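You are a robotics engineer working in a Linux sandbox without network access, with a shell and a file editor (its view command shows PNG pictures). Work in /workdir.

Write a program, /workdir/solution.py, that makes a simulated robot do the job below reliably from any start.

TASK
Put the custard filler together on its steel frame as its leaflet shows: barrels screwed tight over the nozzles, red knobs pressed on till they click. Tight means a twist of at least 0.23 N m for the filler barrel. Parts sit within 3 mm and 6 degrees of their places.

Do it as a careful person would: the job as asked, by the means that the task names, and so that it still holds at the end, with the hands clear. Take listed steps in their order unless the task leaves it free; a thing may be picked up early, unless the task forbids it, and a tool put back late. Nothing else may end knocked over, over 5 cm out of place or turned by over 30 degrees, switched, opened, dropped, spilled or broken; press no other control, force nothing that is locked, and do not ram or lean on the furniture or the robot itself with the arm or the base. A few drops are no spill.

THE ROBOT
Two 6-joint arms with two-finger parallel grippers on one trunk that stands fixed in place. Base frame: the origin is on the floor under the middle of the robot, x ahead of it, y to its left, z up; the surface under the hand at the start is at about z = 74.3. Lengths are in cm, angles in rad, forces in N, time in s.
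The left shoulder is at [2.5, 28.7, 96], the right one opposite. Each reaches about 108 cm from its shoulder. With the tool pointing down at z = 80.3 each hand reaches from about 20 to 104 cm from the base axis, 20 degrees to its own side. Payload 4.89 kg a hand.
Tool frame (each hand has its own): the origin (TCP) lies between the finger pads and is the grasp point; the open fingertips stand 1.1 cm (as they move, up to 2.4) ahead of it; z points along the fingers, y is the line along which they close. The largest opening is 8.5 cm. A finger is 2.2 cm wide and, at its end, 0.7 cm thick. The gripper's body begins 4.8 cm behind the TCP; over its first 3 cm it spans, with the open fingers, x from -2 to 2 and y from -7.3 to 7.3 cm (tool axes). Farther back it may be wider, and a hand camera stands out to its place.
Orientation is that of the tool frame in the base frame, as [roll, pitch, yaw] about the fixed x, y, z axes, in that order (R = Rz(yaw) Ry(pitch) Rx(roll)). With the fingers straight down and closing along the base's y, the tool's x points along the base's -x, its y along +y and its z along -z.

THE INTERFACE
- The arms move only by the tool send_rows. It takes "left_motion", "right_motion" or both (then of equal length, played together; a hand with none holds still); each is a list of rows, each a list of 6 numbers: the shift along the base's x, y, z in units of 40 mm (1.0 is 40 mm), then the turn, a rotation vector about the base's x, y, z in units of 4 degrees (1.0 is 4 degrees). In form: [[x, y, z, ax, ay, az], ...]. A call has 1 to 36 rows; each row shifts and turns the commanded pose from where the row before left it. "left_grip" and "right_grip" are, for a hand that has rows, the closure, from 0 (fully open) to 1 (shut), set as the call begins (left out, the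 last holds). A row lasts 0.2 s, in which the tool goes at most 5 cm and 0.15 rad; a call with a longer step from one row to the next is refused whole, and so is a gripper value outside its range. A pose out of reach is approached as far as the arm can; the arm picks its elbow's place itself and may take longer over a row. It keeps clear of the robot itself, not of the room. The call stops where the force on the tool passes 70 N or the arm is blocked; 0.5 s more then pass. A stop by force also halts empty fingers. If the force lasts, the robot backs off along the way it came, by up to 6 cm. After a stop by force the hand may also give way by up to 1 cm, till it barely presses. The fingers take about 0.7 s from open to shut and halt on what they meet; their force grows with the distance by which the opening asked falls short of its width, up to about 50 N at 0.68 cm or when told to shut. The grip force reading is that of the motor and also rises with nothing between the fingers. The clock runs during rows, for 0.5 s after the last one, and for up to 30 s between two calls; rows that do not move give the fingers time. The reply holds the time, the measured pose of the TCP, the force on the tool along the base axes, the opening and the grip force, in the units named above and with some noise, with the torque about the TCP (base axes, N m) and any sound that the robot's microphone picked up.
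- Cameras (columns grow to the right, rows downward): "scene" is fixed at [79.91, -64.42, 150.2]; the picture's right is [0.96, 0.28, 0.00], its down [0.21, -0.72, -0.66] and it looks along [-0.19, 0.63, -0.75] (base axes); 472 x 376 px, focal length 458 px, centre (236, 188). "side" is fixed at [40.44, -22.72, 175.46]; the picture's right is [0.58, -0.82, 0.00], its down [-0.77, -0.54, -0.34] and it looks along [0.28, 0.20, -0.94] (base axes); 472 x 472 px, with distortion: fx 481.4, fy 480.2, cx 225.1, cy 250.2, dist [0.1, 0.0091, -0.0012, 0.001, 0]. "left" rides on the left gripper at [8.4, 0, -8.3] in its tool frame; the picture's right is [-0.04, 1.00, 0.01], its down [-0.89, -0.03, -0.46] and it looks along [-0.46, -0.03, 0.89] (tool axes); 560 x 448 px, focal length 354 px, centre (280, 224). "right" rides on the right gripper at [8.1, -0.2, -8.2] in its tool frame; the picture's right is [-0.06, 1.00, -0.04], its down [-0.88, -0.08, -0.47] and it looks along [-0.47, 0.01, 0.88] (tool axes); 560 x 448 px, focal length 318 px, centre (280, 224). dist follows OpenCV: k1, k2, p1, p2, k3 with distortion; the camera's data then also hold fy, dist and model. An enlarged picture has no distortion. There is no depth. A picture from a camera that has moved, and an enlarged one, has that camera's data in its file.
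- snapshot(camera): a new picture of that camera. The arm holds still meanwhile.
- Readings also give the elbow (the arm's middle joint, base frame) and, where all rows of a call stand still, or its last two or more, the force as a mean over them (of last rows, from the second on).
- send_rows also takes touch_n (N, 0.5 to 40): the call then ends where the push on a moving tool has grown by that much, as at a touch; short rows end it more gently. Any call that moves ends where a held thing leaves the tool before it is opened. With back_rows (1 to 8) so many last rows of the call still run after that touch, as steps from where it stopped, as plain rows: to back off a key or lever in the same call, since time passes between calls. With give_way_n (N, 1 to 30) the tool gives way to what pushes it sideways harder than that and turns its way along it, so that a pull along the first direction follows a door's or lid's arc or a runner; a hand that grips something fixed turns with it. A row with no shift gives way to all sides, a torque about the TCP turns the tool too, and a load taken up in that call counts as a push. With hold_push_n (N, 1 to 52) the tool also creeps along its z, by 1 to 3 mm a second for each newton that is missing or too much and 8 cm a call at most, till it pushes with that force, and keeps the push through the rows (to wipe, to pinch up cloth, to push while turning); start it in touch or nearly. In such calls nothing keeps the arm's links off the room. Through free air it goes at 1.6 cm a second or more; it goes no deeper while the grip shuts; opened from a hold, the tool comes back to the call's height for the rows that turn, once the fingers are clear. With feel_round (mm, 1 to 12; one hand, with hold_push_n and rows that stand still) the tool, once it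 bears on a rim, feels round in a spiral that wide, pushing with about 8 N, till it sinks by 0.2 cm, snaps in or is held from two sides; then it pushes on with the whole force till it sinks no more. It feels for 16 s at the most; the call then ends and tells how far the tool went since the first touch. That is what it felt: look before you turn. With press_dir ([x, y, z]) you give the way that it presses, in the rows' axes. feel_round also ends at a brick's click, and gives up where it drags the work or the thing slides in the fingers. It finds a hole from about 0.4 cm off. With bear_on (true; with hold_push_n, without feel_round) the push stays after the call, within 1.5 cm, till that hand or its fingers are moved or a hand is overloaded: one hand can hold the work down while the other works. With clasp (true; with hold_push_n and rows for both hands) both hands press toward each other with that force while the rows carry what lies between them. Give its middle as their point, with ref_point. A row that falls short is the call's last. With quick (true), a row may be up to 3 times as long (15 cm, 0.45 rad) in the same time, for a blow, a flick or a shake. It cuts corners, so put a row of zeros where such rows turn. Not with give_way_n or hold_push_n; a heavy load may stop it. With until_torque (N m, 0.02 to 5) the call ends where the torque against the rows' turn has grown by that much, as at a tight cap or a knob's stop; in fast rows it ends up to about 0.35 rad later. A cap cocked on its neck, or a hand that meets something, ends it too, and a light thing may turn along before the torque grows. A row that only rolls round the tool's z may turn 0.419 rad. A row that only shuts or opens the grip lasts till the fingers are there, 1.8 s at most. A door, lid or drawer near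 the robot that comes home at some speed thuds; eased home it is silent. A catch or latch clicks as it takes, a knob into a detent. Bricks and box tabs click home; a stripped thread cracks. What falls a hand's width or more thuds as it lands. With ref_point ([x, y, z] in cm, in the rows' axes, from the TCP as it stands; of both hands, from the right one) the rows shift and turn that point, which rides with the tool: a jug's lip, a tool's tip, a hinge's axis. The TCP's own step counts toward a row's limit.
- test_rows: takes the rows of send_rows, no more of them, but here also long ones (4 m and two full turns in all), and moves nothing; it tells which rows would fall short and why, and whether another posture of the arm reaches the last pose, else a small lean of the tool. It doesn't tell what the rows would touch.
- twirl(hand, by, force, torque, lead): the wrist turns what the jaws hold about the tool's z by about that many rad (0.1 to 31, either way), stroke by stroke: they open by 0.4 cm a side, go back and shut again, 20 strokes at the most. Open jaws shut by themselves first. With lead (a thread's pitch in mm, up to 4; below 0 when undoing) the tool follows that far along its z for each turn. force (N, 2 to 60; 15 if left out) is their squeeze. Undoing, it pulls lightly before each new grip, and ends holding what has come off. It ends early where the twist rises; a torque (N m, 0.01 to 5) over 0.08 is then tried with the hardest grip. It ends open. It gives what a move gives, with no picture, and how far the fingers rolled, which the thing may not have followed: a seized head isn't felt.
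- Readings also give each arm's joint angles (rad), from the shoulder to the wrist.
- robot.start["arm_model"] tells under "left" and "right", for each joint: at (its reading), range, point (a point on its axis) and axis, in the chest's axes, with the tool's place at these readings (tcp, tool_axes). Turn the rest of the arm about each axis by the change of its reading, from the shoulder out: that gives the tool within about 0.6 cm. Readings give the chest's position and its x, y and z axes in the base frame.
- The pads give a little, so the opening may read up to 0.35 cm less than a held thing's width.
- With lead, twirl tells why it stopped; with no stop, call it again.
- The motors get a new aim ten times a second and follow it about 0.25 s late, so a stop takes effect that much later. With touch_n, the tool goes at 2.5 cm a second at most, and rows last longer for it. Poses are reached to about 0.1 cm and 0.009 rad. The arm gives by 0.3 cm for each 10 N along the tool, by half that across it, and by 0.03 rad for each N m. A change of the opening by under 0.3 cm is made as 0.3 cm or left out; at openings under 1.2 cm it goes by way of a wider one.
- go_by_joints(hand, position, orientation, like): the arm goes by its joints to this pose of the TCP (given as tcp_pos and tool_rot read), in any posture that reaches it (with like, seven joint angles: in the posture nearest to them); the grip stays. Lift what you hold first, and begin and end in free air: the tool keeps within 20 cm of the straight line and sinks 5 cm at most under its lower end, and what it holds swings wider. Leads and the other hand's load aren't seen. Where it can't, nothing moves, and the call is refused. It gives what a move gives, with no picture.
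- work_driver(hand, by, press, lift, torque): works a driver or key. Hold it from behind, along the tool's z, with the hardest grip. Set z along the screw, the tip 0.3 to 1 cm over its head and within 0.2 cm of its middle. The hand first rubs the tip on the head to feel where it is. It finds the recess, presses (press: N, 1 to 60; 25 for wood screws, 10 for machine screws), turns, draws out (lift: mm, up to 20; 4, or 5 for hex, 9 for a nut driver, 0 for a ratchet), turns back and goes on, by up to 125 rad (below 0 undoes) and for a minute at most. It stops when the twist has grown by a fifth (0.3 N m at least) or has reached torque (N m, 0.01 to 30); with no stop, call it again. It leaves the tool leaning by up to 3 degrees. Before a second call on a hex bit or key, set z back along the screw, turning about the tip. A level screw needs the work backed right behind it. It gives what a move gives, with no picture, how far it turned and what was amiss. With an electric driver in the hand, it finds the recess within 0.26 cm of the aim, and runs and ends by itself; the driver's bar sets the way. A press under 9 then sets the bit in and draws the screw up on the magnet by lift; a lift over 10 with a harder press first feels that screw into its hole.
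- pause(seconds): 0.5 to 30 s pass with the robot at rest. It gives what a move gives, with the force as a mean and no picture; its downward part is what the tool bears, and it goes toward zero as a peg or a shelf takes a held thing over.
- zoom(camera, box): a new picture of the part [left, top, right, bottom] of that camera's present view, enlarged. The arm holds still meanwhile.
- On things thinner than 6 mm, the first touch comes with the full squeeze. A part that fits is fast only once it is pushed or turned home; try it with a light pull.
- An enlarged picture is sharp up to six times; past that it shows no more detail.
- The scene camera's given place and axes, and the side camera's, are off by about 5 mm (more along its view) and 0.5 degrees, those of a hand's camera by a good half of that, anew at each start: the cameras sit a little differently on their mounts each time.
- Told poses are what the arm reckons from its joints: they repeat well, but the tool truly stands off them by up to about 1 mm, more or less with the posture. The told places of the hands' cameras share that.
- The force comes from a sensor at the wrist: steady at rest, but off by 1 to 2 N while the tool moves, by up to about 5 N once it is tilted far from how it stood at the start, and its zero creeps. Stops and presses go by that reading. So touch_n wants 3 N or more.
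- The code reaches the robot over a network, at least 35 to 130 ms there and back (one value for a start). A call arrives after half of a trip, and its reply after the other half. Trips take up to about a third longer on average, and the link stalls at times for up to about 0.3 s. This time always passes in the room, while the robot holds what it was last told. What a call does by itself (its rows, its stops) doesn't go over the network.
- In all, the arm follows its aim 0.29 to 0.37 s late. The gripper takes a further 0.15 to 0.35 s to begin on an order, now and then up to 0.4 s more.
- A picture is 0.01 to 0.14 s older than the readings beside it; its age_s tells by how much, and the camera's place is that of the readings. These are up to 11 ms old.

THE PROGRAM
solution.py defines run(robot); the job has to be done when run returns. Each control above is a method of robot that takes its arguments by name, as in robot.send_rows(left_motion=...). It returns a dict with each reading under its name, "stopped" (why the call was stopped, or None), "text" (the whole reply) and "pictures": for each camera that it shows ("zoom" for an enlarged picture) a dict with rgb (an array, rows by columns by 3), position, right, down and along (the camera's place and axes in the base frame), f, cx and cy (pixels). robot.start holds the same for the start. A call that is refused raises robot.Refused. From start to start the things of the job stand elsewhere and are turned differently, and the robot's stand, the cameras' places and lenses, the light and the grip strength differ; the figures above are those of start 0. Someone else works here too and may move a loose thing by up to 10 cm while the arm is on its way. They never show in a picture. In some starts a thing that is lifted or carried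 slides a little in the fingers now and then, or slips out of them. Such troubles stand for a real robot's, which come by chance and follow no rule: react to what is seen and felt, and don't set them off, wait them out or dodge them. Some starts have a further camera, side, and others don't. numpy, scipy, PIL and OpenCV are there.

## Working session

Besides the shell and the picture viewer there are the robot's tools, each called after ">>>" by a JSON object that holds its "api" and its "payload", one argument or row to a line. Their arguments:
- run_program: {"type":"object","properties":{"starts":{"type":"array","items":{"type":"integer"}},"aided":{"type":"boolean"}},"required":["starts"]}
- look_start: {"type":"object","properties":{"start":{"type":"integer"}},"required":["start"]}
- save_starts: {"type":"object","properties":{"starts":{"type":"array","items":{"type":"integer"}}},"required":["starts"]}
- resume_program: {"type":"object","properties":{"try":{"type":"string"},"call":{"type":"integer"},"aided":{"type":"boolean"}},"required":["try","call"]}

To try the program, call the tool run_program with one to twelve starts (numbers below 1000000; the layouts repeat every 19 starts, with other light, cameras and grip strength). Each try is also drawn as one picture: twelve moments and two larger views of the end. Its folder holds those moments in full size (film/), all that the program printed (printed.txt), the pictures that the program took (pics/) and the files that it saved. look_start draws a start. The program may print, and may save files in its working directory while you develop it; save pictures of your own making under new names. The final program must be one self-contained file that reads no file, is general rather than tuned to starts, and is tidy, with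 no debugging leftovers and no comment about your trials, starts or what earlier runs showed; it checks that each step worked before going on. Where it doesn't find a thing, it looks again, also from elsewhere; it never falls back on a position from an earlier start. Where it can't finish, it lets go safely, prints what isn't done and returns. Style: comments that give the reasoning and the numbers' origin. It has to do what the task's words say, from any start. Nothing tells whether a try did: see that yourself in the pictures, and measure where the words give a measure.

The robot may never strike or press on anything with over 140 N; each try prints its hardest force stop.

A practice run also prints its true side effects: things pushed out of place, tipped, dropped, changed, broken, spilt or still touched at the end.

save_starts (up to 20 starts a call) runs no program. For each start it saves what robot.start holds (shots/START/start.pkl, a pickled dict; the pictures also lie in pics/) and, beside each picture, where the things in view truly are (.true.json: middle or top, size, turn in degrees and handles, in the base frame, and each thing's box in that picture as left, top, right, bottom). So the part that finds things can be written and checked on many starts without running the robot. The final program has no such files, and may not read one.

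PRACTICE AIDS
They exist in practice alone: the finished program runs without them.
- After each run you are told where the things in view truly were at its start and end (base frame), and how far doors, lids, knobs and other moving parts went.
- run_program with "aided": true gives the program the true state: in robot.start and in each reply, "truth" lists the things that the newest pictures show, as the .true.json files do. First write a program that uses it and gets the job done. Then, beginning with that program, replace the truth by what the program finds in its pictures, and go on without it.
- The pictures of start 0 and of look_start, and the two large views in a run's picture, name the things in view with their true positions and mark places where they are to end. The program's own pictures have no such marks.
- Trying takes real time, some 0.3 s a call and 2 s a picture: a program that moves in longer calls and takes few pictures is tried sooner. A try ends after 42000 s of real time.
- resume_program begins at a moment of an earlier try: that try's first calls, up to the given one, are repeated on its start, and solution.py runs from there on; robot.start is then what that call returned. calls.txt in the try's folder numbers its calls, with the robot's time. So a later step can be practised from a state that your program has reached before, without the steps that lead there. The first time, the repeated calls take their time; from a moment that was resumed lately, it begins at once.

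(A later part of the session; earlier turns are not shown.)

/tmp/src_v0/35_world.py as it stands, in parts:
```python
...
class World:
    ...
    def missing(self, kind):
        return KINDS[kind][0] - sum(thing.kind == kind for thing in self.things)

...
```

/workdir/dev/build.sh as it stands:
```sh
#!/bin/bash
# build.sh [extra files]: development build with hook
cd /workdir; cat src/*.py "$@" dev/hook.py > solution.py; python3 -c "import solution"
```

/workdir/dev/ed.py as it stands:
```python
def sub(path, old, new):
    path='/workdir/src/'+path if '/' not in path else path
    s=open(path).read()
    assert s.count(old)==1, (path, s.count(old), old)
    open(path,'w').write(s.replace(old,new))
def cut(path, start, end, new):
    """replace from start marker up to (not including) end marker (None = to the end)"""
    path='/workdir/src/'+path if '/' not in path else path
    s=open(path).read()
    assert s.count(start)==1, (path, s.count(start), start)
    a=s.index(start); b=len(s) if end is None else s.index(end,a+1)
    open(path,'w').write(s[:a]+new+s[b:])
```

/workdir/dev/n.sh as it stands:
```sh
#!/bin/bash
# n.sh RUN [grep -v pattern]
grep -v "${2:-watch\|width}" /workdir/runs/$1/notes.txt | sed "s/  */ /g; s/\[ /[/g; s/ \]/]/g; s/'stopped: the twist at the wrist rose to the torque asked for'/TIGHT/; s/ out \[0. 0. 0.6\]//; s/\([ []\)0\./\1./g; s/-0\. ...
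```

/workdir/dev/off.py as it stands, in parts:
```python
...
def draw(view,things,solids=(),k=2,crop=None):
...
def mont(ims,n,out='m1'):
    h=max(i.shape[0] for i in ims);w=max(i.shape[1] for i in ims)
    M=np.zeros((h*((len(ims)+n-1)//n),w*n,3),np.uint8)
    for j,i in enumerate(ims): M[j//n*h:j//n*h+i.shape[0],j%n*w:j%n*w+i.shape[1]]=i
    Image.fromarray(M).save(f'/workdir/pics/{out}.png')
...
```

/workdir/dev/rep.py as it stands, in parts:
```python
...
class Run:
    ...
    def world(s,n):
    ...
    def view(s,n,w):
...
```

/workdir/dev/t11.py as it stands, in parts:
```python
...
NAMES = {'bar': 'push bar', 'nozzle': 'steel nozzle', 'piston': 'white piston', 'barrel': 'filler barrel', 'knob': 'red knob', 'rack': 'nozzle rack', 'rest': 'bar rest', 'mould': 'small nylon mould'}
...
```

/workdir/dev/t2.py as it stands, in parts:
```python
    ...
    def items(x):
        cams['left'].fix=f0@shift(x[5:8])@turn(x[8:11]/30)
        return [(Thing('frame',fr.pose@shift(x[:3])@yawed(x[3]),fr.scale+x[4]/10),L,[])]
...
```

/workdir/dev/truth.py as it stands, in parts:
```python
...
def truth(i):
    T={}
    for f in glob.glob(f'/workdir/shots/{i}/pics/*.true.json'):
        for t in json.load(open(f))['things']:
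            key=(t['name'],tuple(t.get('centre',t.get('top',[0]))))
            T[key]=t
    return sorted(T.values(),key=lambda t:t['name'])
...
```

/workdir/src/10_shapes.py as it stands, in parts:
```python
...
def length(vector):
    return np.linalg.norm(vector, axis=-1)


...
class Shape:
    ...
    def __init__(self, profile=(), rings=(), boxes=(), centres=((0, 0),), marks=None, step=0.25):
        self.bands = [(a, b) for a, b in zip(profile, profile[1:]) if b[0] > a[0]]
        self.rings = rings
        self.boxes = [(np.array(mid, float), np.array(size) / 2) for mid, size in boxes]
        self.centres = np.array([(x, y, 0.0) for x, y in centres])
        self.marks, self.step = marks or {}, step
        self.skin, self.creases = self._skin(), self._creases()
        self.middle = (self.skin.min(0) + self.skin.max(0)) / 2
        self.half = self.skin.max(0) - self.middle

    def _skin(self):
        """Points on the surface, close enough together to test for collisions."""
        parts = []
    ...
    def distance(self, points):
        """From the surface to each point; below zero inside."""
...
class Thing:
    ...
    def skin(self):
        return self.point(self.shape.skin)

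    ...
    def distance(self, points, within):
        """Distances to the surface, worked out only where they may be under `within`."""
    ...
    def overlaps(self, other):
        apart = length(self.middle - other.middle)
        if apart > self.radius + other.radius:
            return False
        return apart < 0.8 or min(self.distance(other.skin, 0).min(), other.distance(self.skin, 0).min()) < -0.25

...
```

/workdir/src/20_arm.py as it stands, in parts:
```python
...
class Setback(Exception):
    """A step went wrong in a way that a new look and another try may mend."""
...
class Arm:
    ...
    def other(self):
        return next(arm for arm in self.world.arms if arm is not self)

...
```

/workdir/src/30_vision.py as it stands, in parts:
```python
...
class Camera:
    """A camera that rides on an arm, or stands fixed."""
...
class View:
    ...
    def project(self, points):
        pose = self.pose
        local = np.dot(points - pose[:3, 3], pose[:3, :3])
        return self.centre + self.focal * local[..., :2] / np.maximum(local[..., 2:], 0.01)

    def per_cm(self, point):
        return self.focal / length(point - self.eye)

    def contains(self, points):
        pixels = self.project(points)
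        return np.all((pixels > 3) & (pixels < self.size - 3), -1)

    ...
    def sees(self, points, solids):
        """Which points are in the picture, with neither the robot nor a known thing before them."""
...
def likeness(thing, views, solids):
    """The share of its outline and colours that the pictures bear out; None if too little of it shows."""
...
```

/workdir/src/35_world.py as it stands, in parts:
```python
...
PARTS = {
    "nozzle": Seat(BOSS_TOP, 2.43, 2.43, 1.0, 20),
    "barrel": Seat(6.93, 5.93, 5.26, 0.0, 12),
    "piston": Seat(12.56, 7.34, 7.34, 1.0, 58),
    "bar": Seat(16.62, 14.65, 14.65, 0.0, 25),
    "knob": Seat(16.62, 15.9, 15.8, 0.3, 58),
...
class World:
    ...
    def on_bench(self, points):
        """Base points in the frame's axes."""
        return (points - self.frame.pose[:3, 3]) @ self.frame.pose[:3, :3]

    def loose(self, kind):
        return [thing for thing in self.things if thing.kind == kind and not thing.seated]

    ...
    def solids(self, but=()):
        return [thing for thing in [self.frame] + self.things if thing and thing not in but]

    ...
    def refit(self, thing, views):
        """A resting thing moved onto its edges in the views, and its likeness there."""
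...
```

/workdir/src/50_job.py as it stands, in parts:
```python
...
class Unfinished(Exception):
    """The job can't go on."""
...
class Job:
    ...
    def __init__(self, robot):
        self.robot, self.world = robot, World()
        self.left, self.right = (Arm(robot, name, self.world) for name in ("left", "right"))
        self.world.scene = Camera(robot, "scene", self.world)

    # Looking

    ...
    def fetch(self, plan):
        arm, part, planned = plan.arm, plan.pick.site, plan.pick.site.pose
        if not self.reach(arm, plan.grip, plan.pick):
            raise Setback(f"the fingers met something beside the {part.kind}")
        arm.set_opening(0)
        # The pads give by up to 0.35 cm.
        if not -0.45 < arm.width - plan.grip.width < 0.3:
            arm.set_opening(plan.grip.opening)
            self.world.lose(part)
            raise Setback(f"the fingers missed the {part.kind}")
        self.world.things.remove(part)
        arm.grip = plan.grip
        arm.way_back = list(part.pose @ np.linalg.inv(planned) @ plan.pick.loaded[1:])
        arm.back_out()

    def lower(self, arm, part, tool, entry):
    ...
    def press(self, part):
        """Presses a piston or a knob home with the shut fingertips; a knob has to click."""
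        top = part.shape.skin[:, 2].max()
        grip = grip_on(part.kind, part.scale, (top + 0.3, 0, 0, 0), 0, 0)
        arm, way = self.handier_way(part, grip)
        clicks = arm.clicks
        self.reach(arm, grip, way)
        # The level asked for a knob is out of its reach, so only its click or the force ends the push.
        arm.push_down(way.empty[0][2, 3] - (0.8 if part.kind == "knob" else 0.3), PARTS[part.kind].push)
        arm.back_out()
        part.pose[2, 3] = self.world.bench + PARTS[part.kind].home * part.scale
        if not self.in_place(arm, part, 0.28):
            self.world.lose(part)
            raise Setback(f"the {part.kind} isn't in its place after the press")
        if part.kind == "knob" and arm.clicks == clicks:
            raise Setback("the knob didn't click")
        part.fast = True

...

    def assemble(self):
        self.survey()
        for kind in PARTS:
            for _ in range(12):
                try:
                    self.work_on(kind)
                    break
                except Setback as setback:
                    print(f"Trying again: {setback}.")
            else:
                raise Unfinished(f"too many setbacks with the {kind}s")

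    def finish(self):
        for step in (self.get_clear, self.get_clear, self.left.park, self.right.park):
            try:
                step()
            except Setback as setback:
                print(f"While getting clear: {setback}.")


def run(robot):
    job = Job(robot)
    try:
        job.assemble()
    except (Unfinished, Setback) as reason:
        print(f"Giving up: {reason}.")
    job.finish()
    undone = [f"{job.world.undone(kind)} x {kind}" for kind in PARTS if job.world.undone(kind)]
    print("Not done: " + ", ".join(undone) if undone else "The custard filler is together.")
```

```bash
cd /workdir && dev/n.sh 014_start199 "in_place" 150 | sed -n 8,48p; sed -n '108,113p;152,158p' runs/014_start199/trace.txt | cut -c1-260
```

```text
100 195s FETCH nozzle [82.38 62.73 76.31] left cost .4 grip .0 pick .1 tilt 9
104 202s watch [.01 .05 -.] err [-.01 -.13 .01] tilt .0/0 nozz0.98 nozz0.98
106 205s watch [.03 -.01 -.] err [.02 -.14 .01] tilt .0/0 nozz0.87 nozz0.89
111 216s width 2.68 / 2.69
113 218s send_rows ['heard: thud', 'stopped in row 4 (left hand): the held thing left the tool; the commanded pose is now the measured one']
113 218s SETBACK the nozzle slipped out
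113 218s LOOK_FOR nozzle {'nozzle': 1}
119 225s found [('nozzle', array([82.67, 58.77, 74.96]), 'err [-.13 -.13 -.04] tilt 77.0/77')] missing {} nozz0.0 nozz0.34 nozz0.4 nozz0.39 nozz0.36 n
119 225s FETCH nozzle [42.7 42.5 76.31] right cost .8 grip .0 pick .3 tilt 9
125 246s watch [.02 .03 -.] err [.02 -.07 .01] tilt .0/0 rack0.96 bar0.86 rest0.64 nozz0.94 knob0.95 nozz0.94
127 249s watch [.01 .02 -.] err [.03 -.05 .01] tilt .0/0 nozz0.98 nozz0.98
132 260s width 2.68 / 2.69
137 266s held [.13 .01 .04] [. -.1 .] before err [-.11 -.15 .04] tilt .2/0 after err [-.07 -.02 .03] tilt .2/0 nozz0.95 nozz0.95 nozz0.95 nozz0.95
140 277s lower True [.01 .03 .08] tilt 9 seat F .8 
145 282s FETCH nozzle [82.67 58.77 74.96] left cost 1.2 grip .0 pick .2 tilt 4
151 300s watch [.03 .05 -.] err [-.1 -.08 -.04] tilt 77.0/77 nozz0.82 nozz0.82
153 304s watch [.06 .02 -.] err [-.04 -.06 -.04] tilt 77.0/77 nozz0.84 nozz0.93
158 315s SETBACK the nozzle slipped out
159 316s LOOK_FOR nozzle {'nozzle': 1}
165 324s found [('nozzle', array([80.53, 76.2 , 74.95]), 'err [.03 -.1 -.05] tilt 77.0/77')] missing {} nozz0.18 nozz0.32 nozz0.46 nozz0.45 nozz0.26 n
165 324s FETCH nozzle [80.53 76.2 74.95] left cost 2.2 grip .0 pick 1.2 tilt 41
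169 336s watch [-.03 .01 .] err [-. -.09 -.05] tilt 77.0/77 nozz0.91 nozz0.89
171 339s watch [-.02 .12 .01] err [-.02 .03 -.04] tilt 77.0/77 nozz0.98 nozz1.0
176 350s width 2.64 / 2.69
181 357s held [.09 -.02 -.05] [.2 .3 .1] before err [-.01 -.03 -.11] tilt .3/0 after err [-.01 -.06 -.02] tilt .2/0 nozz0.97 nozz0.97 nozz0.97 nozz0.9
184 367s lower True [.01 .03 .52] tilt 36 seat F 0 
189 373s FETCH barrel [79.31 22.24 76.07] left cost 4.3 grip .0 pick 1.9 tilt 32
193 385s watch [-.02 .01 .] err [-.01 -.15 -.02] tilt 93.0/93 barr0.97 moul0.78 pist0.96 knob0.92 barr0.98
195 388s watch [-.02 .02 .] err [-.03 -.12 -.02] tilt 93.0/93 barr0.97 barr0.97
200 399s width 3.89 / 3.80
205 408s held [-.09 -. .03] [-.1 -.3 .1] before err [-.05 -.02 -.02] tilt .2/0 after err [-. -.05 .05] tilt .3/0 barr0.92 barr0.92 barr0.92 barr0.93
208 416s lower True [-.01 . .16] tilt 63 seat F 2.9 
219 506s twirl ['fingers rolled: 16.755', 'strokes: 6']
220 532s twirl ['fingers rolled: .663', 'strokes: 2', TIGHT]
225 541s FETCH barrel [40.83 61.37 76.09] left cost 4.3 grip .0 pick .9 tilt 12
229 552s watch [-.05 .01 -.01] err [-.02 -.12 -.02] tilt 93.0/93 barr0.73 barr0.86 barr0.74
231 555s watch [.01 .02 -.01] err [-.01 -.09 -.03] tilt 93.0/93 barr0.94 barr0.92
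236 567s width 3.76 / 3.80
241 574s held [. -.01 .15] [.1 .7 .3] before err [-.02 -.04 .09] tilt .4/0 after err [-.07 -.12 .07] tilt .5/0 barr0.89 barr0.89 barr0.89 barr0.89
244 582s lower True [-.04 -. .16] tilt 80 seat F 0 
255 674s twirl ['fingers rolled: 16.755', 'strokes: 6']
108 mount_one/fetch/set_opening send_rows {'left_grip': 1.0, 'left_motion': 1} 210.7 [82.71, 62.84, 80.06] 2.68 65.9 [0.1, -0.4, 0.2] [0.09, 0.0, 0.0] []
109 fetch/back_out/line send_rows {'left_motion': 1} 211.9 [82.7, 62.71, 80.55] 2.68 65.7 [0.2, -0.7, -0.9] [0.11, 0.04, -0.01] []
110 fetch/back_out/line send_rows {'left_motion': 1} 213.0 [82.7, 62.73, 80.56] 2.68 65.5 [0.2, -0.4, -1.0] [0.07, 0.04, -0.01] []
111 fetch/back_out/line send_rows {'left_motion': 8} 215.6 [82.68, 62.71, 92.2] 2.68 65.6 [0.0, -0.4, -0.9] [0.07, 0.01, -0.03] []
112 go/route_to/can_follow test_rows {'left_motion': 16}       ['every row is in reach']
113 mount_one/deliver/go send_rows {'left_motion': 16} 217.8 [81.71, 58.81, 92.58] 0.0 52.4 [0.2, -0.1, 0.0] [0.02, 0.03, -0.01] ['heard: thud', 'stopped in row 4 (left hand): the held thing left the tool; the commanded pose is now the measured one']
152 fetch/reach/line send_rows {'left_motion': 8} 303.5 [82.87, 57.42, 81.23] 4.24 0.0 [0.3, 0.1, 0.6] [-0.01, 0.06, 0.01] []
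153 checked/watch/view zoom {'camera': 'left', 'box': [147, 198, 407, 407]}       ['2.14 times; it has an f, cx and cy of its own']
154 fetch/reach/line send_rows {'touch_n': 6, 'left_motion': 12} 307.3 [82.93, 57.34, 77.26] 4.24 0.0 [0.1, -0.1, 0.3] [0.01, 0.02, 0.01] []
155 mount_one/fetch/set_opening send_rows {'left_grip': 1.0, 'left_motion': 1} 309.8 [82.94, 57.34, 77.28] 2.68 65.6 [0.4, 0.1, 0.5] [0.0, 0.05, 0.01] []
156 fetch/back_out/line send_rows {'left_motion': 1} 310.9 [82.99, 57.16, 77.77] 2.68 65.2 [0.6, 0.6, -0.6] [-0.08, 0.09, -0.01] []
157 fetch/back_out/line send_rows {'left_motion': 1} 312.1 [83.0, 57.15, 77.78] 2.68 65.7 [0.7, 0.3, -0.9] [-0.05, 0.1, -0.01] []
158 fetch/back_out/line send_rows {'left_motion': 8} 314.6 [83.01, 57.14, 89.36] 0.0 40.2 [0.2, 0.0, 0.1] [0.0, 0.05, -0.01] ['stopped in row 8 (left hand): the held thing left the tool; the commanded pose is now the measured one']
```

```bash
cd /workdir/dev && cat > /tmp/e3.py <<'EOF'
from ed import *
sub('50_job.py', '''        self.world.things.remove(part)
        arm.grip = plan.grip
''', '''        self.world.things.remove(part)
        if part.kind == "bar" and self.world.missing["rest"]:  # the bar hid it, so it is worth a look now
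            self.world.last_seen = part.middle
        arm.grip = plan.grip
''')
sub('50_job.py', '''        self.world.scene = Camera(robot, "scene", self.world)
''', '''        self.world.scene = Camera(robot, "scene", self.world)
        self.silent = collections.Counter()  # for each knob, its presses without a click
''')
sub('50_job.py', '''            raise Setback("the knob didn't click")
''', '''            self.silent[part] += 1
            if self.silent[part] < 3:
                raise Setback("the knob didn't click")
            print("A knob is in its place and bears the full force, but no click was heard.")
''')
cut('50_job.py', '    def assemble(self):', '    def finish(self):', '''    def assemble(self):
        for step in [self.survey] + [functools.partial(self.work_on, kind) for kind in PARTS]:
            for _ in range(15):
                try:
                    step()
                    break
                except (Setback, self.robot.Refused) as setback:
                    print(f"Trying again: {setback}.")
            else:
                raise Unfinished("too many setbacks")

''')
sub('50_job.py', '''    except (Unfinished, Setback) as reason:
        print(f"Giving up: {reason}.")
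    job.finish()
''', '''    except Unfinished as reason:
        print(f"Giving up: {reason}.")
    finally:
        job.finish()
''')
EOF
PYTHONPATH=. python /tmp/e3.py; cd .. && dev/build.sh; cd dev; (python t11.py 014_start199 014_start201 013_start0 013_start1 & python t11.py 014_start203 014_start208 013_start3 013_start8; wait)
```

```text
014_start199 frame [ 0.  0. -0.] 0.93 missing {} [(0.16, 'piston'), (0.17, 'nozzle'), (0.21, 'mould')] MB 102 259 cpu 35
014_start203 frame [ 0.    0.   -0.01] 0.93 missing {} [(0.33, 'rest'), (10.58, 'mould'), (11.18, 'mould')] MB 102 259 cpu 45
014_start208 frame [-0.  0. -0.] 0.92 missing {} [(0.15, 'barrel'), (0.38, 'rest'), (9.63, 'mould')] MB 259 269 cpu 30
014_start201 frame [-0. -0.  0.] 0.95 missing {} [(0.14, 'mould'), (0.14, 'mould'), (0.5, 'rest')] MB 259 267 cpu 45
013_start0 frame [-0.  0. -0.] 0.92 missing {} [(0.13, 'bar'), (0.13, 'barrel'), (0.22, 'rest')] MB 267 271 cpu 41
013_start3 frame [ 0. -0. -0.] 0.92 missing {'rest': 1} [(0.23, 'mould'), (0.25, 'mould'), (0.26, 'mould')] MB 269 273 cpu 48
013_start1 frame [-0.  0. -0.] 0.96 missing {} [(0.31, 'mould'), (0.37, 'mould'), (5.33, 'barrel')] MB 271 271 cpu 39
013_start8 frame [ 0. -0. -0.] 0.94 missing {} [(0.19, 'mould'), (0.22, 'mould'), (0.23, 'barrel')] MB 273 273 cpu 38
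```

```bash
cd /workdir/dev && cat show.py; cat > t12.py <<'EOF'
import sys
from rep import *
INV={v:k for k,v in NAMES.items()}
for d in sys.argv[1:]:
    r=Run(d); first=[m for m in r.meta if 'watch' in m['tag']][0]; w=r.world(first['n']); truth={}
    for m in r.meta:
        if m['n']<first['n']:
            for t in m['truth'] or []: truth[(t['name'],tuple(np.round(t['centre'])))]=t
    out=[]
    for t in w.things:
        if t.kind in INV:
            e=min([length(t.middle-x['centre']) for x in truth.values() if x['name']==INV[t.kind]],default=99)
            if e>0.55: out.append(f'GHOST {t.kind} {w.on_bench(t.middle).round(1)} e{e:.1f} tilt {t.tilt:.0f}')
    for x in truth.values():
        if x['name'] in NAMES and min([length(t.middle-x['centre']) for t in w.things if t.kind==NAMES[x['name']]],default=99)>0.55:
            out.append(f"MISS {NAMES[x['name']]} {w.on_bench(np.array(x['centre'])).round(1)}")
    print(d,out)
EOF
python t12.py 013_start{0,1,3,5,7,8} 014_start{192,199,201,203,208}; ./n.sh 013_start1 "in_place" 220 | sed -n '/^20[67] /,/^26[0-9] /p'
```

```text
from rep import *
ims=[]
for a in sys.argv[1:]:
    if '_' in a: R=Run(a); continue
    n=int(a); w=R.world(n); v=R.view(n,w); held=[x.held.moved(x.pose) for x in w.arms if x.held]
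    im=draw(v,held or w.things,w.solids(),k=1); im=cv2.resize(im,(420,336),interpolation=cv2.INTER_AREA); cv2.putText(im,a,(5,15),0,.5,(255,255,0)); ims.append(im)
mont(ims,min(3,len(ims)))
013_start0 []
013_start1 ['GHOST barrel [ 3.8 -1.7  2.3] e5.3 tilt 87', 'MISS barrel [-20.3  -8.    2. ]']
013_start3 ['MISS rest [-6.6 -0.5  0.7]']
013_start5 []
013_start7 ['MISS rest [-5.5  1.4  0.8]']
013_start8 []
014_start192 []
014_start199 []
014_start201 []
014_start203 ['GHOST mould [  9.4 -35.3   1.9] e11.2 tilt 0', 'GHOST mould [  9.4 -44.    1.8] e11.1 tilt 0']
014_start208 ['GHOST mould [ -0.7 -44.5   1.9] e9.6 tilt 0']
206 434s FETCH barrel [80.39 7.61 76.84] left cost 1.7 grip 1.5 pick .1 tilt 3 out [4.49 -.27 .6]
210 447s SETBACK a barrel is no longer where it was
210 447s watch [. . .] err [4.19 5.21 -6.66] tilt 87.0/0 barr0.02 barr0.02 pist0.91 knob0.95
210 447s LOOK_FOR barrel {'barrel': 1}
250 496s found [('barrel', array([56.2 , 2.96, 76.57]), 'err [.2 .16 .07] tilt 93.0/93')] missing {} barr0.05 barr0.19 barr0.2 barr0.18 barr0.26 barr0.1 barr0.23 barr0.2 barr0.11 barr0.15 barr0.09 barr0.08
250 496s FETCH barrel [56.2 2.96 76.57] left cost 2.4 grip .0 pick 1.2 tilt 48
254 512s watch [-.12 -.17 .01] err [.08 -.02 .08] tilt 93.0/93 bar0.69 barr0.56 pist0.9 barr0.75
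254 512s SETBACK the barrel isn't quite where it was
254 512s FETCH barrel [56.08 2.78 76.58] right cost 2.7 grip .0 pick 1.3 tilt 48
260 528s watch [.01 .07 -.] err [.08 .05 .07] tilt 93.0/93 bar0.84 barr0.87 pist0.73 barr0.85
```

```bash
cd /workdir/dev && cat > t13.py <<'EOF'
import sys
from rep import *
r=Run('013_start1'); first=[m for m in r.meta if 'watch' in m['tag']][0]; w=r.world(first['n'])
views=[r.view(m['n'],w) for m in r.meta if m['n']<first['n'] and 'find_frame' not in m['tag']]
ghost=min(w.loose('barrel'),key=lambda t:length(w.on_bench(t.middle)))
w2=r.world(260); real=min(w2.loose('barrel'),key=lambda t:length(t.middle-[56,3,76]))
print([w.on_bench(t.middle) for t in w.loose('barrel')])
ims=[]
for t in (ghost,real):
    print(w.refit(t,views)[1])
    so=w.solids(but=[t])
    vs=[v for v in views if v.contains(t.skin[::5]).any()]
    vs=sorted(vs,key=lambda view:-view.per_cm(t.middle)*view.sees(t.skin[::5],so).mean()**2)[:4]
    for v in vs:
        print(v.meta['n'],likeness(t,[v],so))
        im=draw(v,[t],so,k=2); c=(v.project(t.middle)*2).astype(int); h=int(14*v.per_cm(t.middle))
        im=np.pad(im,((h,h),(h,h),(0,0)))[max(c[1],0):c[1]+2*h,max(c[0],0):c[0]+2*h]; ims.append(cv2.resize(im,(300,300)))
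mont(ims,4)
EOF
python t13.py
```

```text
[array([ 9.07, -1.53,  2.08]), array([18.52, 34.03,  2.04]), array([ 3.77, -1.67,  2.33])]
0.7211430180180181
38 0.6909323710860203
17 0.6810985263670686
26 0.6863738738738739
44 0.6187752016129033
0.5032894736842105
59 0.5546218487394958
56 0.5423728813559322
70 None
17 None
```

View /workdir/pics/m1.png

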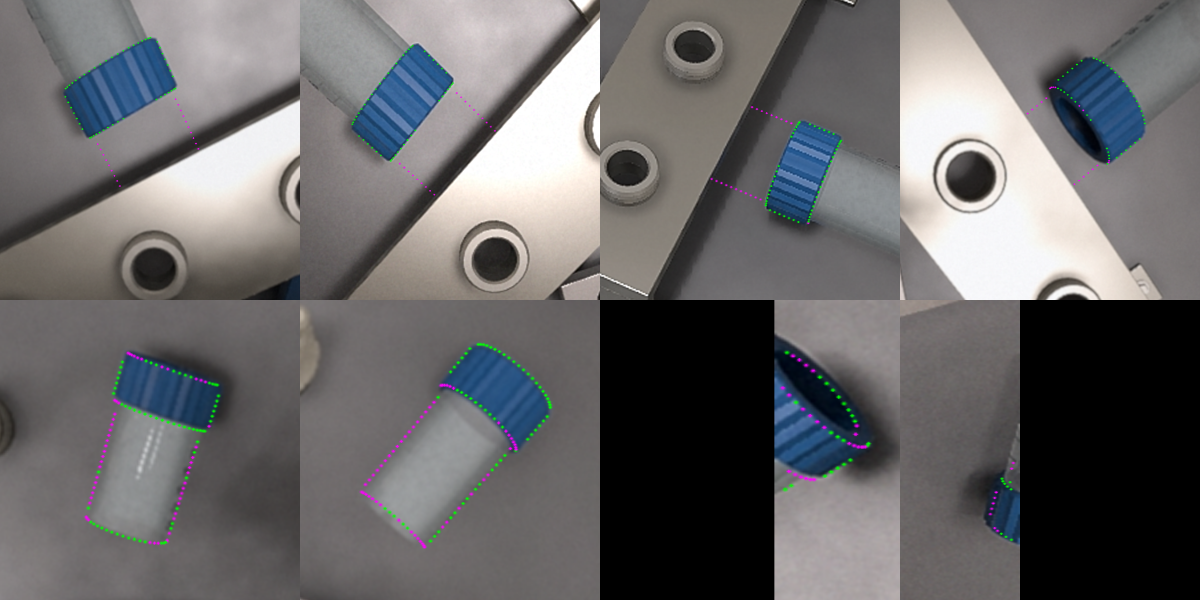

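```bash
cd /workdir/dev && cat > /tmp/e4.py <<'EOF'
from ed import *
sub('10_shapes.py', '''        self.half = self.skin.max(0) - self.middle
''', '''        self.half = self.skin.max(0) - self.middle
        inner = self.middle + 0.7 * (self.skin - self.middle)
        self.bulk = np.vstack([self.skin, inner[self.distance(inner) < 0]])
''')
sub('10_shapes.py', '''min(self.distance(other.skin, 0).min(), other.distance(self.skin, 0).min()) < -0.25''', '''min(self.distance(other.bulk, 0).min(), other.distance(self.bulk, 0).min()) < -0.25''')
EOF
PYTHONPATH=. python /tmp/e4.py; cd .. && dev/build.sh; cd dev; (python t11.py 013_start1 013_start7 & python t11.py 013_start5 013_start3; wait)
```

```text
Traceback (most recent call last):
  File "/workdir/dev/t11.py", line 15, in <module>
    w.find_leaflet(views); w.find_missing(views)
    ~~~~~~~~~~~~~~^^^^^^^
  File "/workdir/solution.py", line 1177, in find_leaflet
    self.search([models], spots, views, 1)
    ~~~~~~~~~~~^^^^^^^^^^^^^^^^^^^^^^^^^^^
  File "/workdir/solution.py", line 1161, in search
    if len(doubtful) < patience and has_room(guess):
                                    ~~~~~~~~^^^^^^^
  File "/workdir/solution.py", line 1153, in has_room
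    return len(self.things) < goal and not any(thing.overlaps(other) for other in self.solids())
                                           ~~~^^^^^^^^^^^^^^^^^^^^^^^^^^^^^^^^^^^^^^^^^^^^^^^^^^
  File "/workdir/solution.py", line 1153, in <genexpr>
    return len(self.things) < goal and not any(thing.overlaps(other) for other in self.solids())
                                               ~~~~~~~~~~~~~~^^^^^^^
  File "/workdir/solution.py", line 310, in overlaps
    return apart < 0.8 or min(self.distance(other.bulk, 0).min(), other.distance(self.bulk, 0).min()) < -0.25
                                            ^^^^^^^^^^
AttributeError: 'Thing' object has no attribute 'bulk'
Traceback (most recent call last):
  File "/workdir/dev/t11.py", line 15, in <module>
    w.find_leaflet(views); w.find_missing(views)
    ~~~~~~~~~~~~~~^^^^^^^
  File "/workdir/solution.py", line 1177, in find_leaflet
    self.search([models], spots, views, 1)
    ~~~~~~~~~~~^^^^^^^^^^^^^^^^^^^^^^^^^^^
  File "/workdir/solution.py", line 1161, in search
    if len(doubtful) < patience and has_room(guess):
                                    ~~~~~~~~^^^^^^^
  File "/workdir/solution.py", line 1153, in has_room
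    return len(self.things) < goal and not any(thing.overlaps(other) for other in self.solids())
                                           ~~~^^^^^^^^^^^^^^^^^^^^^^^^^^^^^^^^^^^^^^^^^^^^^^^^^^
  File "/workdir/solution.py", line 1153, in <genexpr>
    return len(self.things) < goal and not any(thing.overlaps(other) for other in self.solids())
                                               ~~~~~~~~~~~~~~^^^^^^^
  File "/workdir/solution.py", line 310, in overlaps
    return apart < 0.8 or min(self.distance(other.bulk, 0).min(), other.distance(self.bulk, 0).min()) < -0.25
                                            ^^^^^^^^^^
AttributeError: 'Thing' object has no attribute 'bulk'
```

>>> {"api": "run_program", "payload": {
  "starts": [194,196,200,202,204,205,207,206,209,210,212,214],
  "aided": true
}}

```text
start 194: the program crashed; ended at 119 s after 79 calls; force stops 0; side effects: none; picture: runs/015_start194/film.png
truly, at the start (base frame, cm): push bar middle [57.7, 35.8, 75.1], turned 87.0 degrees; steel nozzle middle [55.6, 62.3, 75.4], turned 147.0 degrees; white piston middle [48.4, 29.7, 77.8], turned 21.0 degrees; steel nozzle middle [59.6, 73.5, 75.4], turned -21.0 degrees; white piston middle [73.2, 14.1, 77.8], turned 6.0 degrees; steel nozzle middle [74.8, 36.5, 75.4], turned -129.0 degrees; white piston middle [53.9, 4.8, 77.8], turned -118.0 degrees; filler barrel middle [44.7, 50.9, 75.2], turned -80.0 degrees; red knob middle [41.5, 25.3, 74.1], turned -161.0 degrees; filler barrel middle [38.7, 63.6, 75.2], turned -84.0 degrees; red knob middle [50.4, 20.1, 74.1], turned 27.0 degrees; filler barrel middle [47.8, 36.6, 75.2], turned 26.0 degrees; red knob middle [59.7, 20.1, 74.1], turned -160.0 degrees; small nylon mould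 middle [60.2, 0.7, 74.9], turned -126.0 degrees; small nylon mould middle [62.5, -9.3, 74.9], turned -90.0 degrees; small nylon mould middle [72.3, 3.1, 74.9], turned -37.0 degrees
truly, at the end (base frame, cm): push bar middle [57.7, 35.8, 75.1], turned 87.0 degrees; steel nozzle middle [55.6, 62.3, 75.4], turned 147.0 degrees; white piston middle [48.4, 29.7, 77.8], turned 21.0 degrees; steel nozzle middle [59.6, 73.5, 75.4], turned -21.0 degrees; white piston middle [73.2, 14.1, 77.8], turned 6.0 degrees; steel nozzle middle [74.8, 36.5, 75.4], turned -129.0 degrees; white piston middle [53.9, 4.8, 77.8], turned -118.0 degrees; filler barrel middle [44.7, 50.9, 75.2], turned -80.0 degrees; red knob middle [41.5, 25.3, 74.1], turned -161.0 degrees; filler barrel middle [38.7, 63.6, 75.2], turned -84.0 degrees; red knob middle [50.4, 20.1, 74.1], turned 27.0 degrees; filler barrel middle [47.8, 36.6, 75.2], turned 26.0 degrees; red knob middle [59.7, 20.1, 74.1], turned -160.0 degrees
Traceback (most recent call last):
  File "solution.py", line 1866, in run
    try: _run(spy)
         ~~~~^^^^^
  File "solution.py", line 1758, in run
    job.assemble()
    ~~~~~~~~~~~~^^
  File "solution.py", line 1740, in assemble
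    step()
    ~~~~^^
  File "solution.py", line 1793, in <lambda>
    old = getattr(cls, name); setattr(cls, name, lambda *a, **k: f(old, *a, **k))
                                                                 ~^^^^^^^^^^^^^^
  File "solution.py", line 1802, in _f
    old(job); w = job.world; _likes()
    ~~~^^^^^
  File "solution.py", line 1466, in survey
    world.find_leaflet(views)
    ~~~~~~~~~~~~~~~~~~^^^^^^^
  File "solution.py", line 1177, in find_leaflet
    self.search([models], spots, views, 1)
    ~~~~~~~~~~~^^^^^^^^^^^^^^^^^^^^^^^^^^^
  File "solution.py", line 1161, in search
    if len(doubtful) < patience and has_room(guess):
                                    ~~~~~~~~^^^^^^^
  File "solution.py", line 1153, in has_room
    return len(self.things) < goal and not any(thing.overlaps(other) for other in self.solids())
                                           ~~~^^^^^^^^^^^^^^^^^^^^^^^^^^^^^^^^^^^^^^^^^^^^^^^^^^
  File "solution.py", line 1153, in <genexpr>
    return len(self.things) < goal and not any(thing.overlaps(other) for other in self.solids())
                                               ~~~~~~~~~~~~~~^^^^^^^
  File "solution.py", line 310, in overlaps
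    return apart < 0.8 or min(self.distance(other.bulk, 0).min(), other.distance(self.bulk, 0).min()) < -0.25
                                            ^^^^^^^^^^
AttributeError: 'Thing' object has no attribute 'bulk'

start 196: the program crashed; ended at 109 s after 78 calls; force stops 0; side effects: none; picture: runs/015_start196/film.png
truly, at the start (base frame, cm): push bar middle [62.3, -5.2, 75.0], turned 73.0 degrees; steel nozzle middle [84.2, 31.4, 75.4], turned 10.0 degrees; white piston middle [56.5, 6.5, 77.9], turned 176.0 degrees; steel nozzle middle [85.5, 5.0, 75.4], turned 91.0 degrees; white piston middle [76.6, -11.4, 77.9], turned -137.0 degrees; steel nozzle middle [76.6, -4.2, 75.4], turned 64.0 degrees; white piston middle [62.5, -25.8, 77.9], turned 87.0 degrees; filler barrel middle [55.0, 15.1, 75.2], turned -116.0 degrees; red knob middle [65.2, -21.4, 74.1], turned 84.0 degrees; filler barrel middle [51.9, 25.8, 75.2], turned 24.0 degrees; red knob middle [51.8, -17.4, 74.1], turned 170.0 degrees; filler barrel middle [94.6, 25.1, 75.2], turned -119.0 degrees; red knob middle [84.6, -1.0, 74.1], turned 71.0 degrees; small nylon mould middle [48.1, -33.2, 74.8], turned -121.0 degrees; small nylon mould middle [63.5, -35.7, 74.8], turned -72.0 degrees; bar rest middle [62.4, -2.3, 73.7], turned -113.0 degrees
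truly, at the end (base frame, cm): push bar middle [62.3, -5.2, 75.0], turned 73.0 degrees; steel nozzle middle [84.2, 31.4, 75.4], turned 10.0 degrees; white piston middle [56.5, 6.5, 77.9], turned 176.0 degrees; steel nozzle middle [85.5, 5.0, 75.4], turned 91.0 degrees; white piston middle [76.6, -11.4, 77.9], turned -137.0 degrees; steel nozzle middle [76.6, -4.2, 75.4], turned 64.0 degrees; white piston middle [62.5, -25.8, 77.9], turned 87.0 degrees; filler barrel middle [55.0, 15.1, 75.2], turned -116.0 degrees; red knob middle [65.2, -21.4, 74.1], turned 84.0 degrees; filler barrel middle [51.9, 25.8, 75.2], turned 24.0 degrees; red knob middle [51.8, -17.4, 74.1], turned 170.0 degrees; filler barrel middle [94.6, 25.1, 75.2], turned -119.0 degrees; red knob middle [84.6, -1.0, 74.1], turned 71.0 degrees
Traceback (most recent call last):
  File "solution.py", line 1866, in run
    try: _run(spy)
         ~~~~^^^^^
  File "solution.py", line 1758, in run
    job.assemble()
    ~~~~~~~~~~~~^^
  File "solution.py", line 1740, in assemble
    step()
    ~~~~^^
  File "solution.py", line 1793, in <lambda>
    old = getattr(cls, name); setattr(cls, name, lambda *a, **k: f(old, *a, **k))
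                                                                 ~^^^^^^^^^^^^^^
  File "solution.py", line 1802, in _f
    old(job); w = job.world; _likes()
    ~~~^^^^^
  File "solution.py", line 1466, in survey
    world.find_leaflet(views)
    ~~~~~~~~~~~~~~~~~~^^^^^^^
  File "solution.py", line 1177, in find_leaflet
    self.search([models], spots, views, 1)
    ~~~~~~~~~~~^^^^^^^^^^^^^^^^^^^^^^^^^^^
  File "solution.py", line 1161, in search
    if len(doubtful) < patience and has_room(guess):
                                    ~~~~~~~~^^^^^^^
  File "solution.py", line 1153, in has_room
    return len(self.things) < goal and not any(thing.overlaps(other) for other in self.solids())
                                           ~~~^^^^^^^^^^^^^^^^^^^^^^^^^^^^^^^^^^^^^^^^^^^^^^^^^^
  File "solution.py", line 1153, in <genexpr>
    return len(self.things) < goal and not any(thing.overlaps(other) for other in self.solids())
                                               ~~~~~~~~~~~~~~^^^^^^^
  File "solution.py", line 310, in overlaps
    return apart < 0.8 or min(self.distance(other.bulk, 0).min(), other.distance(self.bulk, 0).min()) < -0.25
                                            ^^^^^^^^^^
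AttributeError: 'Thing' object has no attribute 'bulk'

start 200: the program crashed; ended at 108 s after 78 calls; force stops 0; side effects: none; picture: runs/015_start200/film.png
truly, at the start (base frame, cm): push bar middle [54.5, 20.3, 76.9], turned -102.0 degrees; steel nozzle middle [71.0, 21.9, 77.1], turned 157.0 degrees; white piston middle [72.2, -4.4, 79.5], turned -11.0 degrees; steel nozzle middle [80.5, 45.6, 77.1], turned -62.0 degrees; white piston middle [41.9, 18.0, 79.5], turned -31.0 degrees; steel nozzle middle [80.6, 19.7, 77.2], turned 61.0 degrees; white piston middle [71.1, 11.3, 79.5], turned 68.0 degrees; filler barrel middle [57.7, 54.0, 76.9], turned 122.0 degrees; red knob middle [75.9, 10.5, 75.9], turned 151.0 degrees; filler barrel middle [63.3, 46.1, 76.9], turned -40.0 degrees; red knob middle [56.0, -0.7, 75.9], turned 145.0 degrees; filler barrel middle [40.5, 26.6, 76.9], turned 96.0 degrees; red knob middle [52.2, 4.7, 75.9], turned -168.0 degrees; nozzle rack middle [59.5, 36.3, 76.4], turned -119.0 degrees; small nylon mould middle [53.8, -15.3, 76.7], turned -112.0 degrees; bar rest middle [54.5, 20.3, 75.6], turned -102.0 degrees
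truly, at the end (base frame, cm): push bar middle [54.5, 20.3, 76.9], turned -102.0 degrees; steel nozzle middle [71.0, 21.9, 77.1], turned 157.0 degrees; white piston middle [72.2, -4.4, 79.5], turned -11.0 degrees; steel nozzle middle [80.5, 45.6, 77.1], turned -62.0 degrees; white piston middle [41.9, 18.0, 79.5], turned -31.0 degrees; steel nozzle middle [80.6, 19.7, 77.2], turned 61.0 degrees; white piston middle [71.1, 11.3, 79.5], turned 68.0 degrees; filler barrel middle [57.7, 54.0, 76.9], turned 122.0 degrees; red knob middle [75.9, 10.5, 75.9], turned 151.0 degrees; filler barrel middle [63.3, 46.1, 76.9], turned -40.0 degrees; red knob middle [56.0, -0.7, 75.9], turned 145.0 degrees; filler barrel middle [40.5, 26.6, 76.9], turned 96.0 degrees; red knob middle [52.2, 4.7, 75.9], turned -168.0 degrees
Traceback (most recent call last):
  File "solution.py", line 1866, in run
    try: _run(spy)
         ~~~~^^^^^
  File "solution.py", line 1758, in run
    job.assemble()
    ~~~~~~~~~~~~^^
  File "solution.py", line 1740, in assemble
    step()
    ~~~~^^
  File "solution.py", line 1793, in <lambda>
    old = getattr(cls, name); setattr(cls, name, lambda *a, **k: f(old, *a, **k))
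                                                                 ~^^^^^^^^^^^^^^
  File "solution.py", line 1802, in _f
    old(job); w = job.world; _likes()
    ~~~^^^^^
  File "solution.py", line 1466, in survey
    world.find_leaflet(views)
    ~~~~~~~~~~~~~~~~~~^^^^^^^
  File "solution.py", line 1177, in find_leaflet
    self.search([models], spots, views, 1)
    ~~~~~~~~~~~^^^^^^^^^^^^^^^^^^^^^^^^^^^
  File "solution.py", line 1161, in search
    if len(doubtful) < patience and has_room(guess):
                                    ~~~~~~~~^^^^^^^
  File "solution.py", line 1153, in has_room
    return len(self.things) < goal and not any(thing.overlaps(other) for other in self.solids())
                                           ~~~^^^^^^^^^^^^^^^^^^^^^^^^^^^^^^^^^^^^^^^^^^^^^^^^^^
  File "solution.py", line 1153, in <genexpr>
    return len(self.things) < goal and not any(thing.overlaps(other) for other in self.solids())
                                               ~~~~~~~~~~~~~~^^^^^^^
  File "solution.py", line 310, in overlaps
    return apart < 0.8 or min(self.distance(other.bulk, 0).min(), other.distance(self.bulk, 0).min()) < -0.25
                                            ^^^^^^^^^^
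AttributeError: 'Thing' object has no attribute 'bulk'

start 202: the program crashed; ended at 110 s after 78 calls; force stops 0; side effects: none; picture: runs/015_start202/film.png
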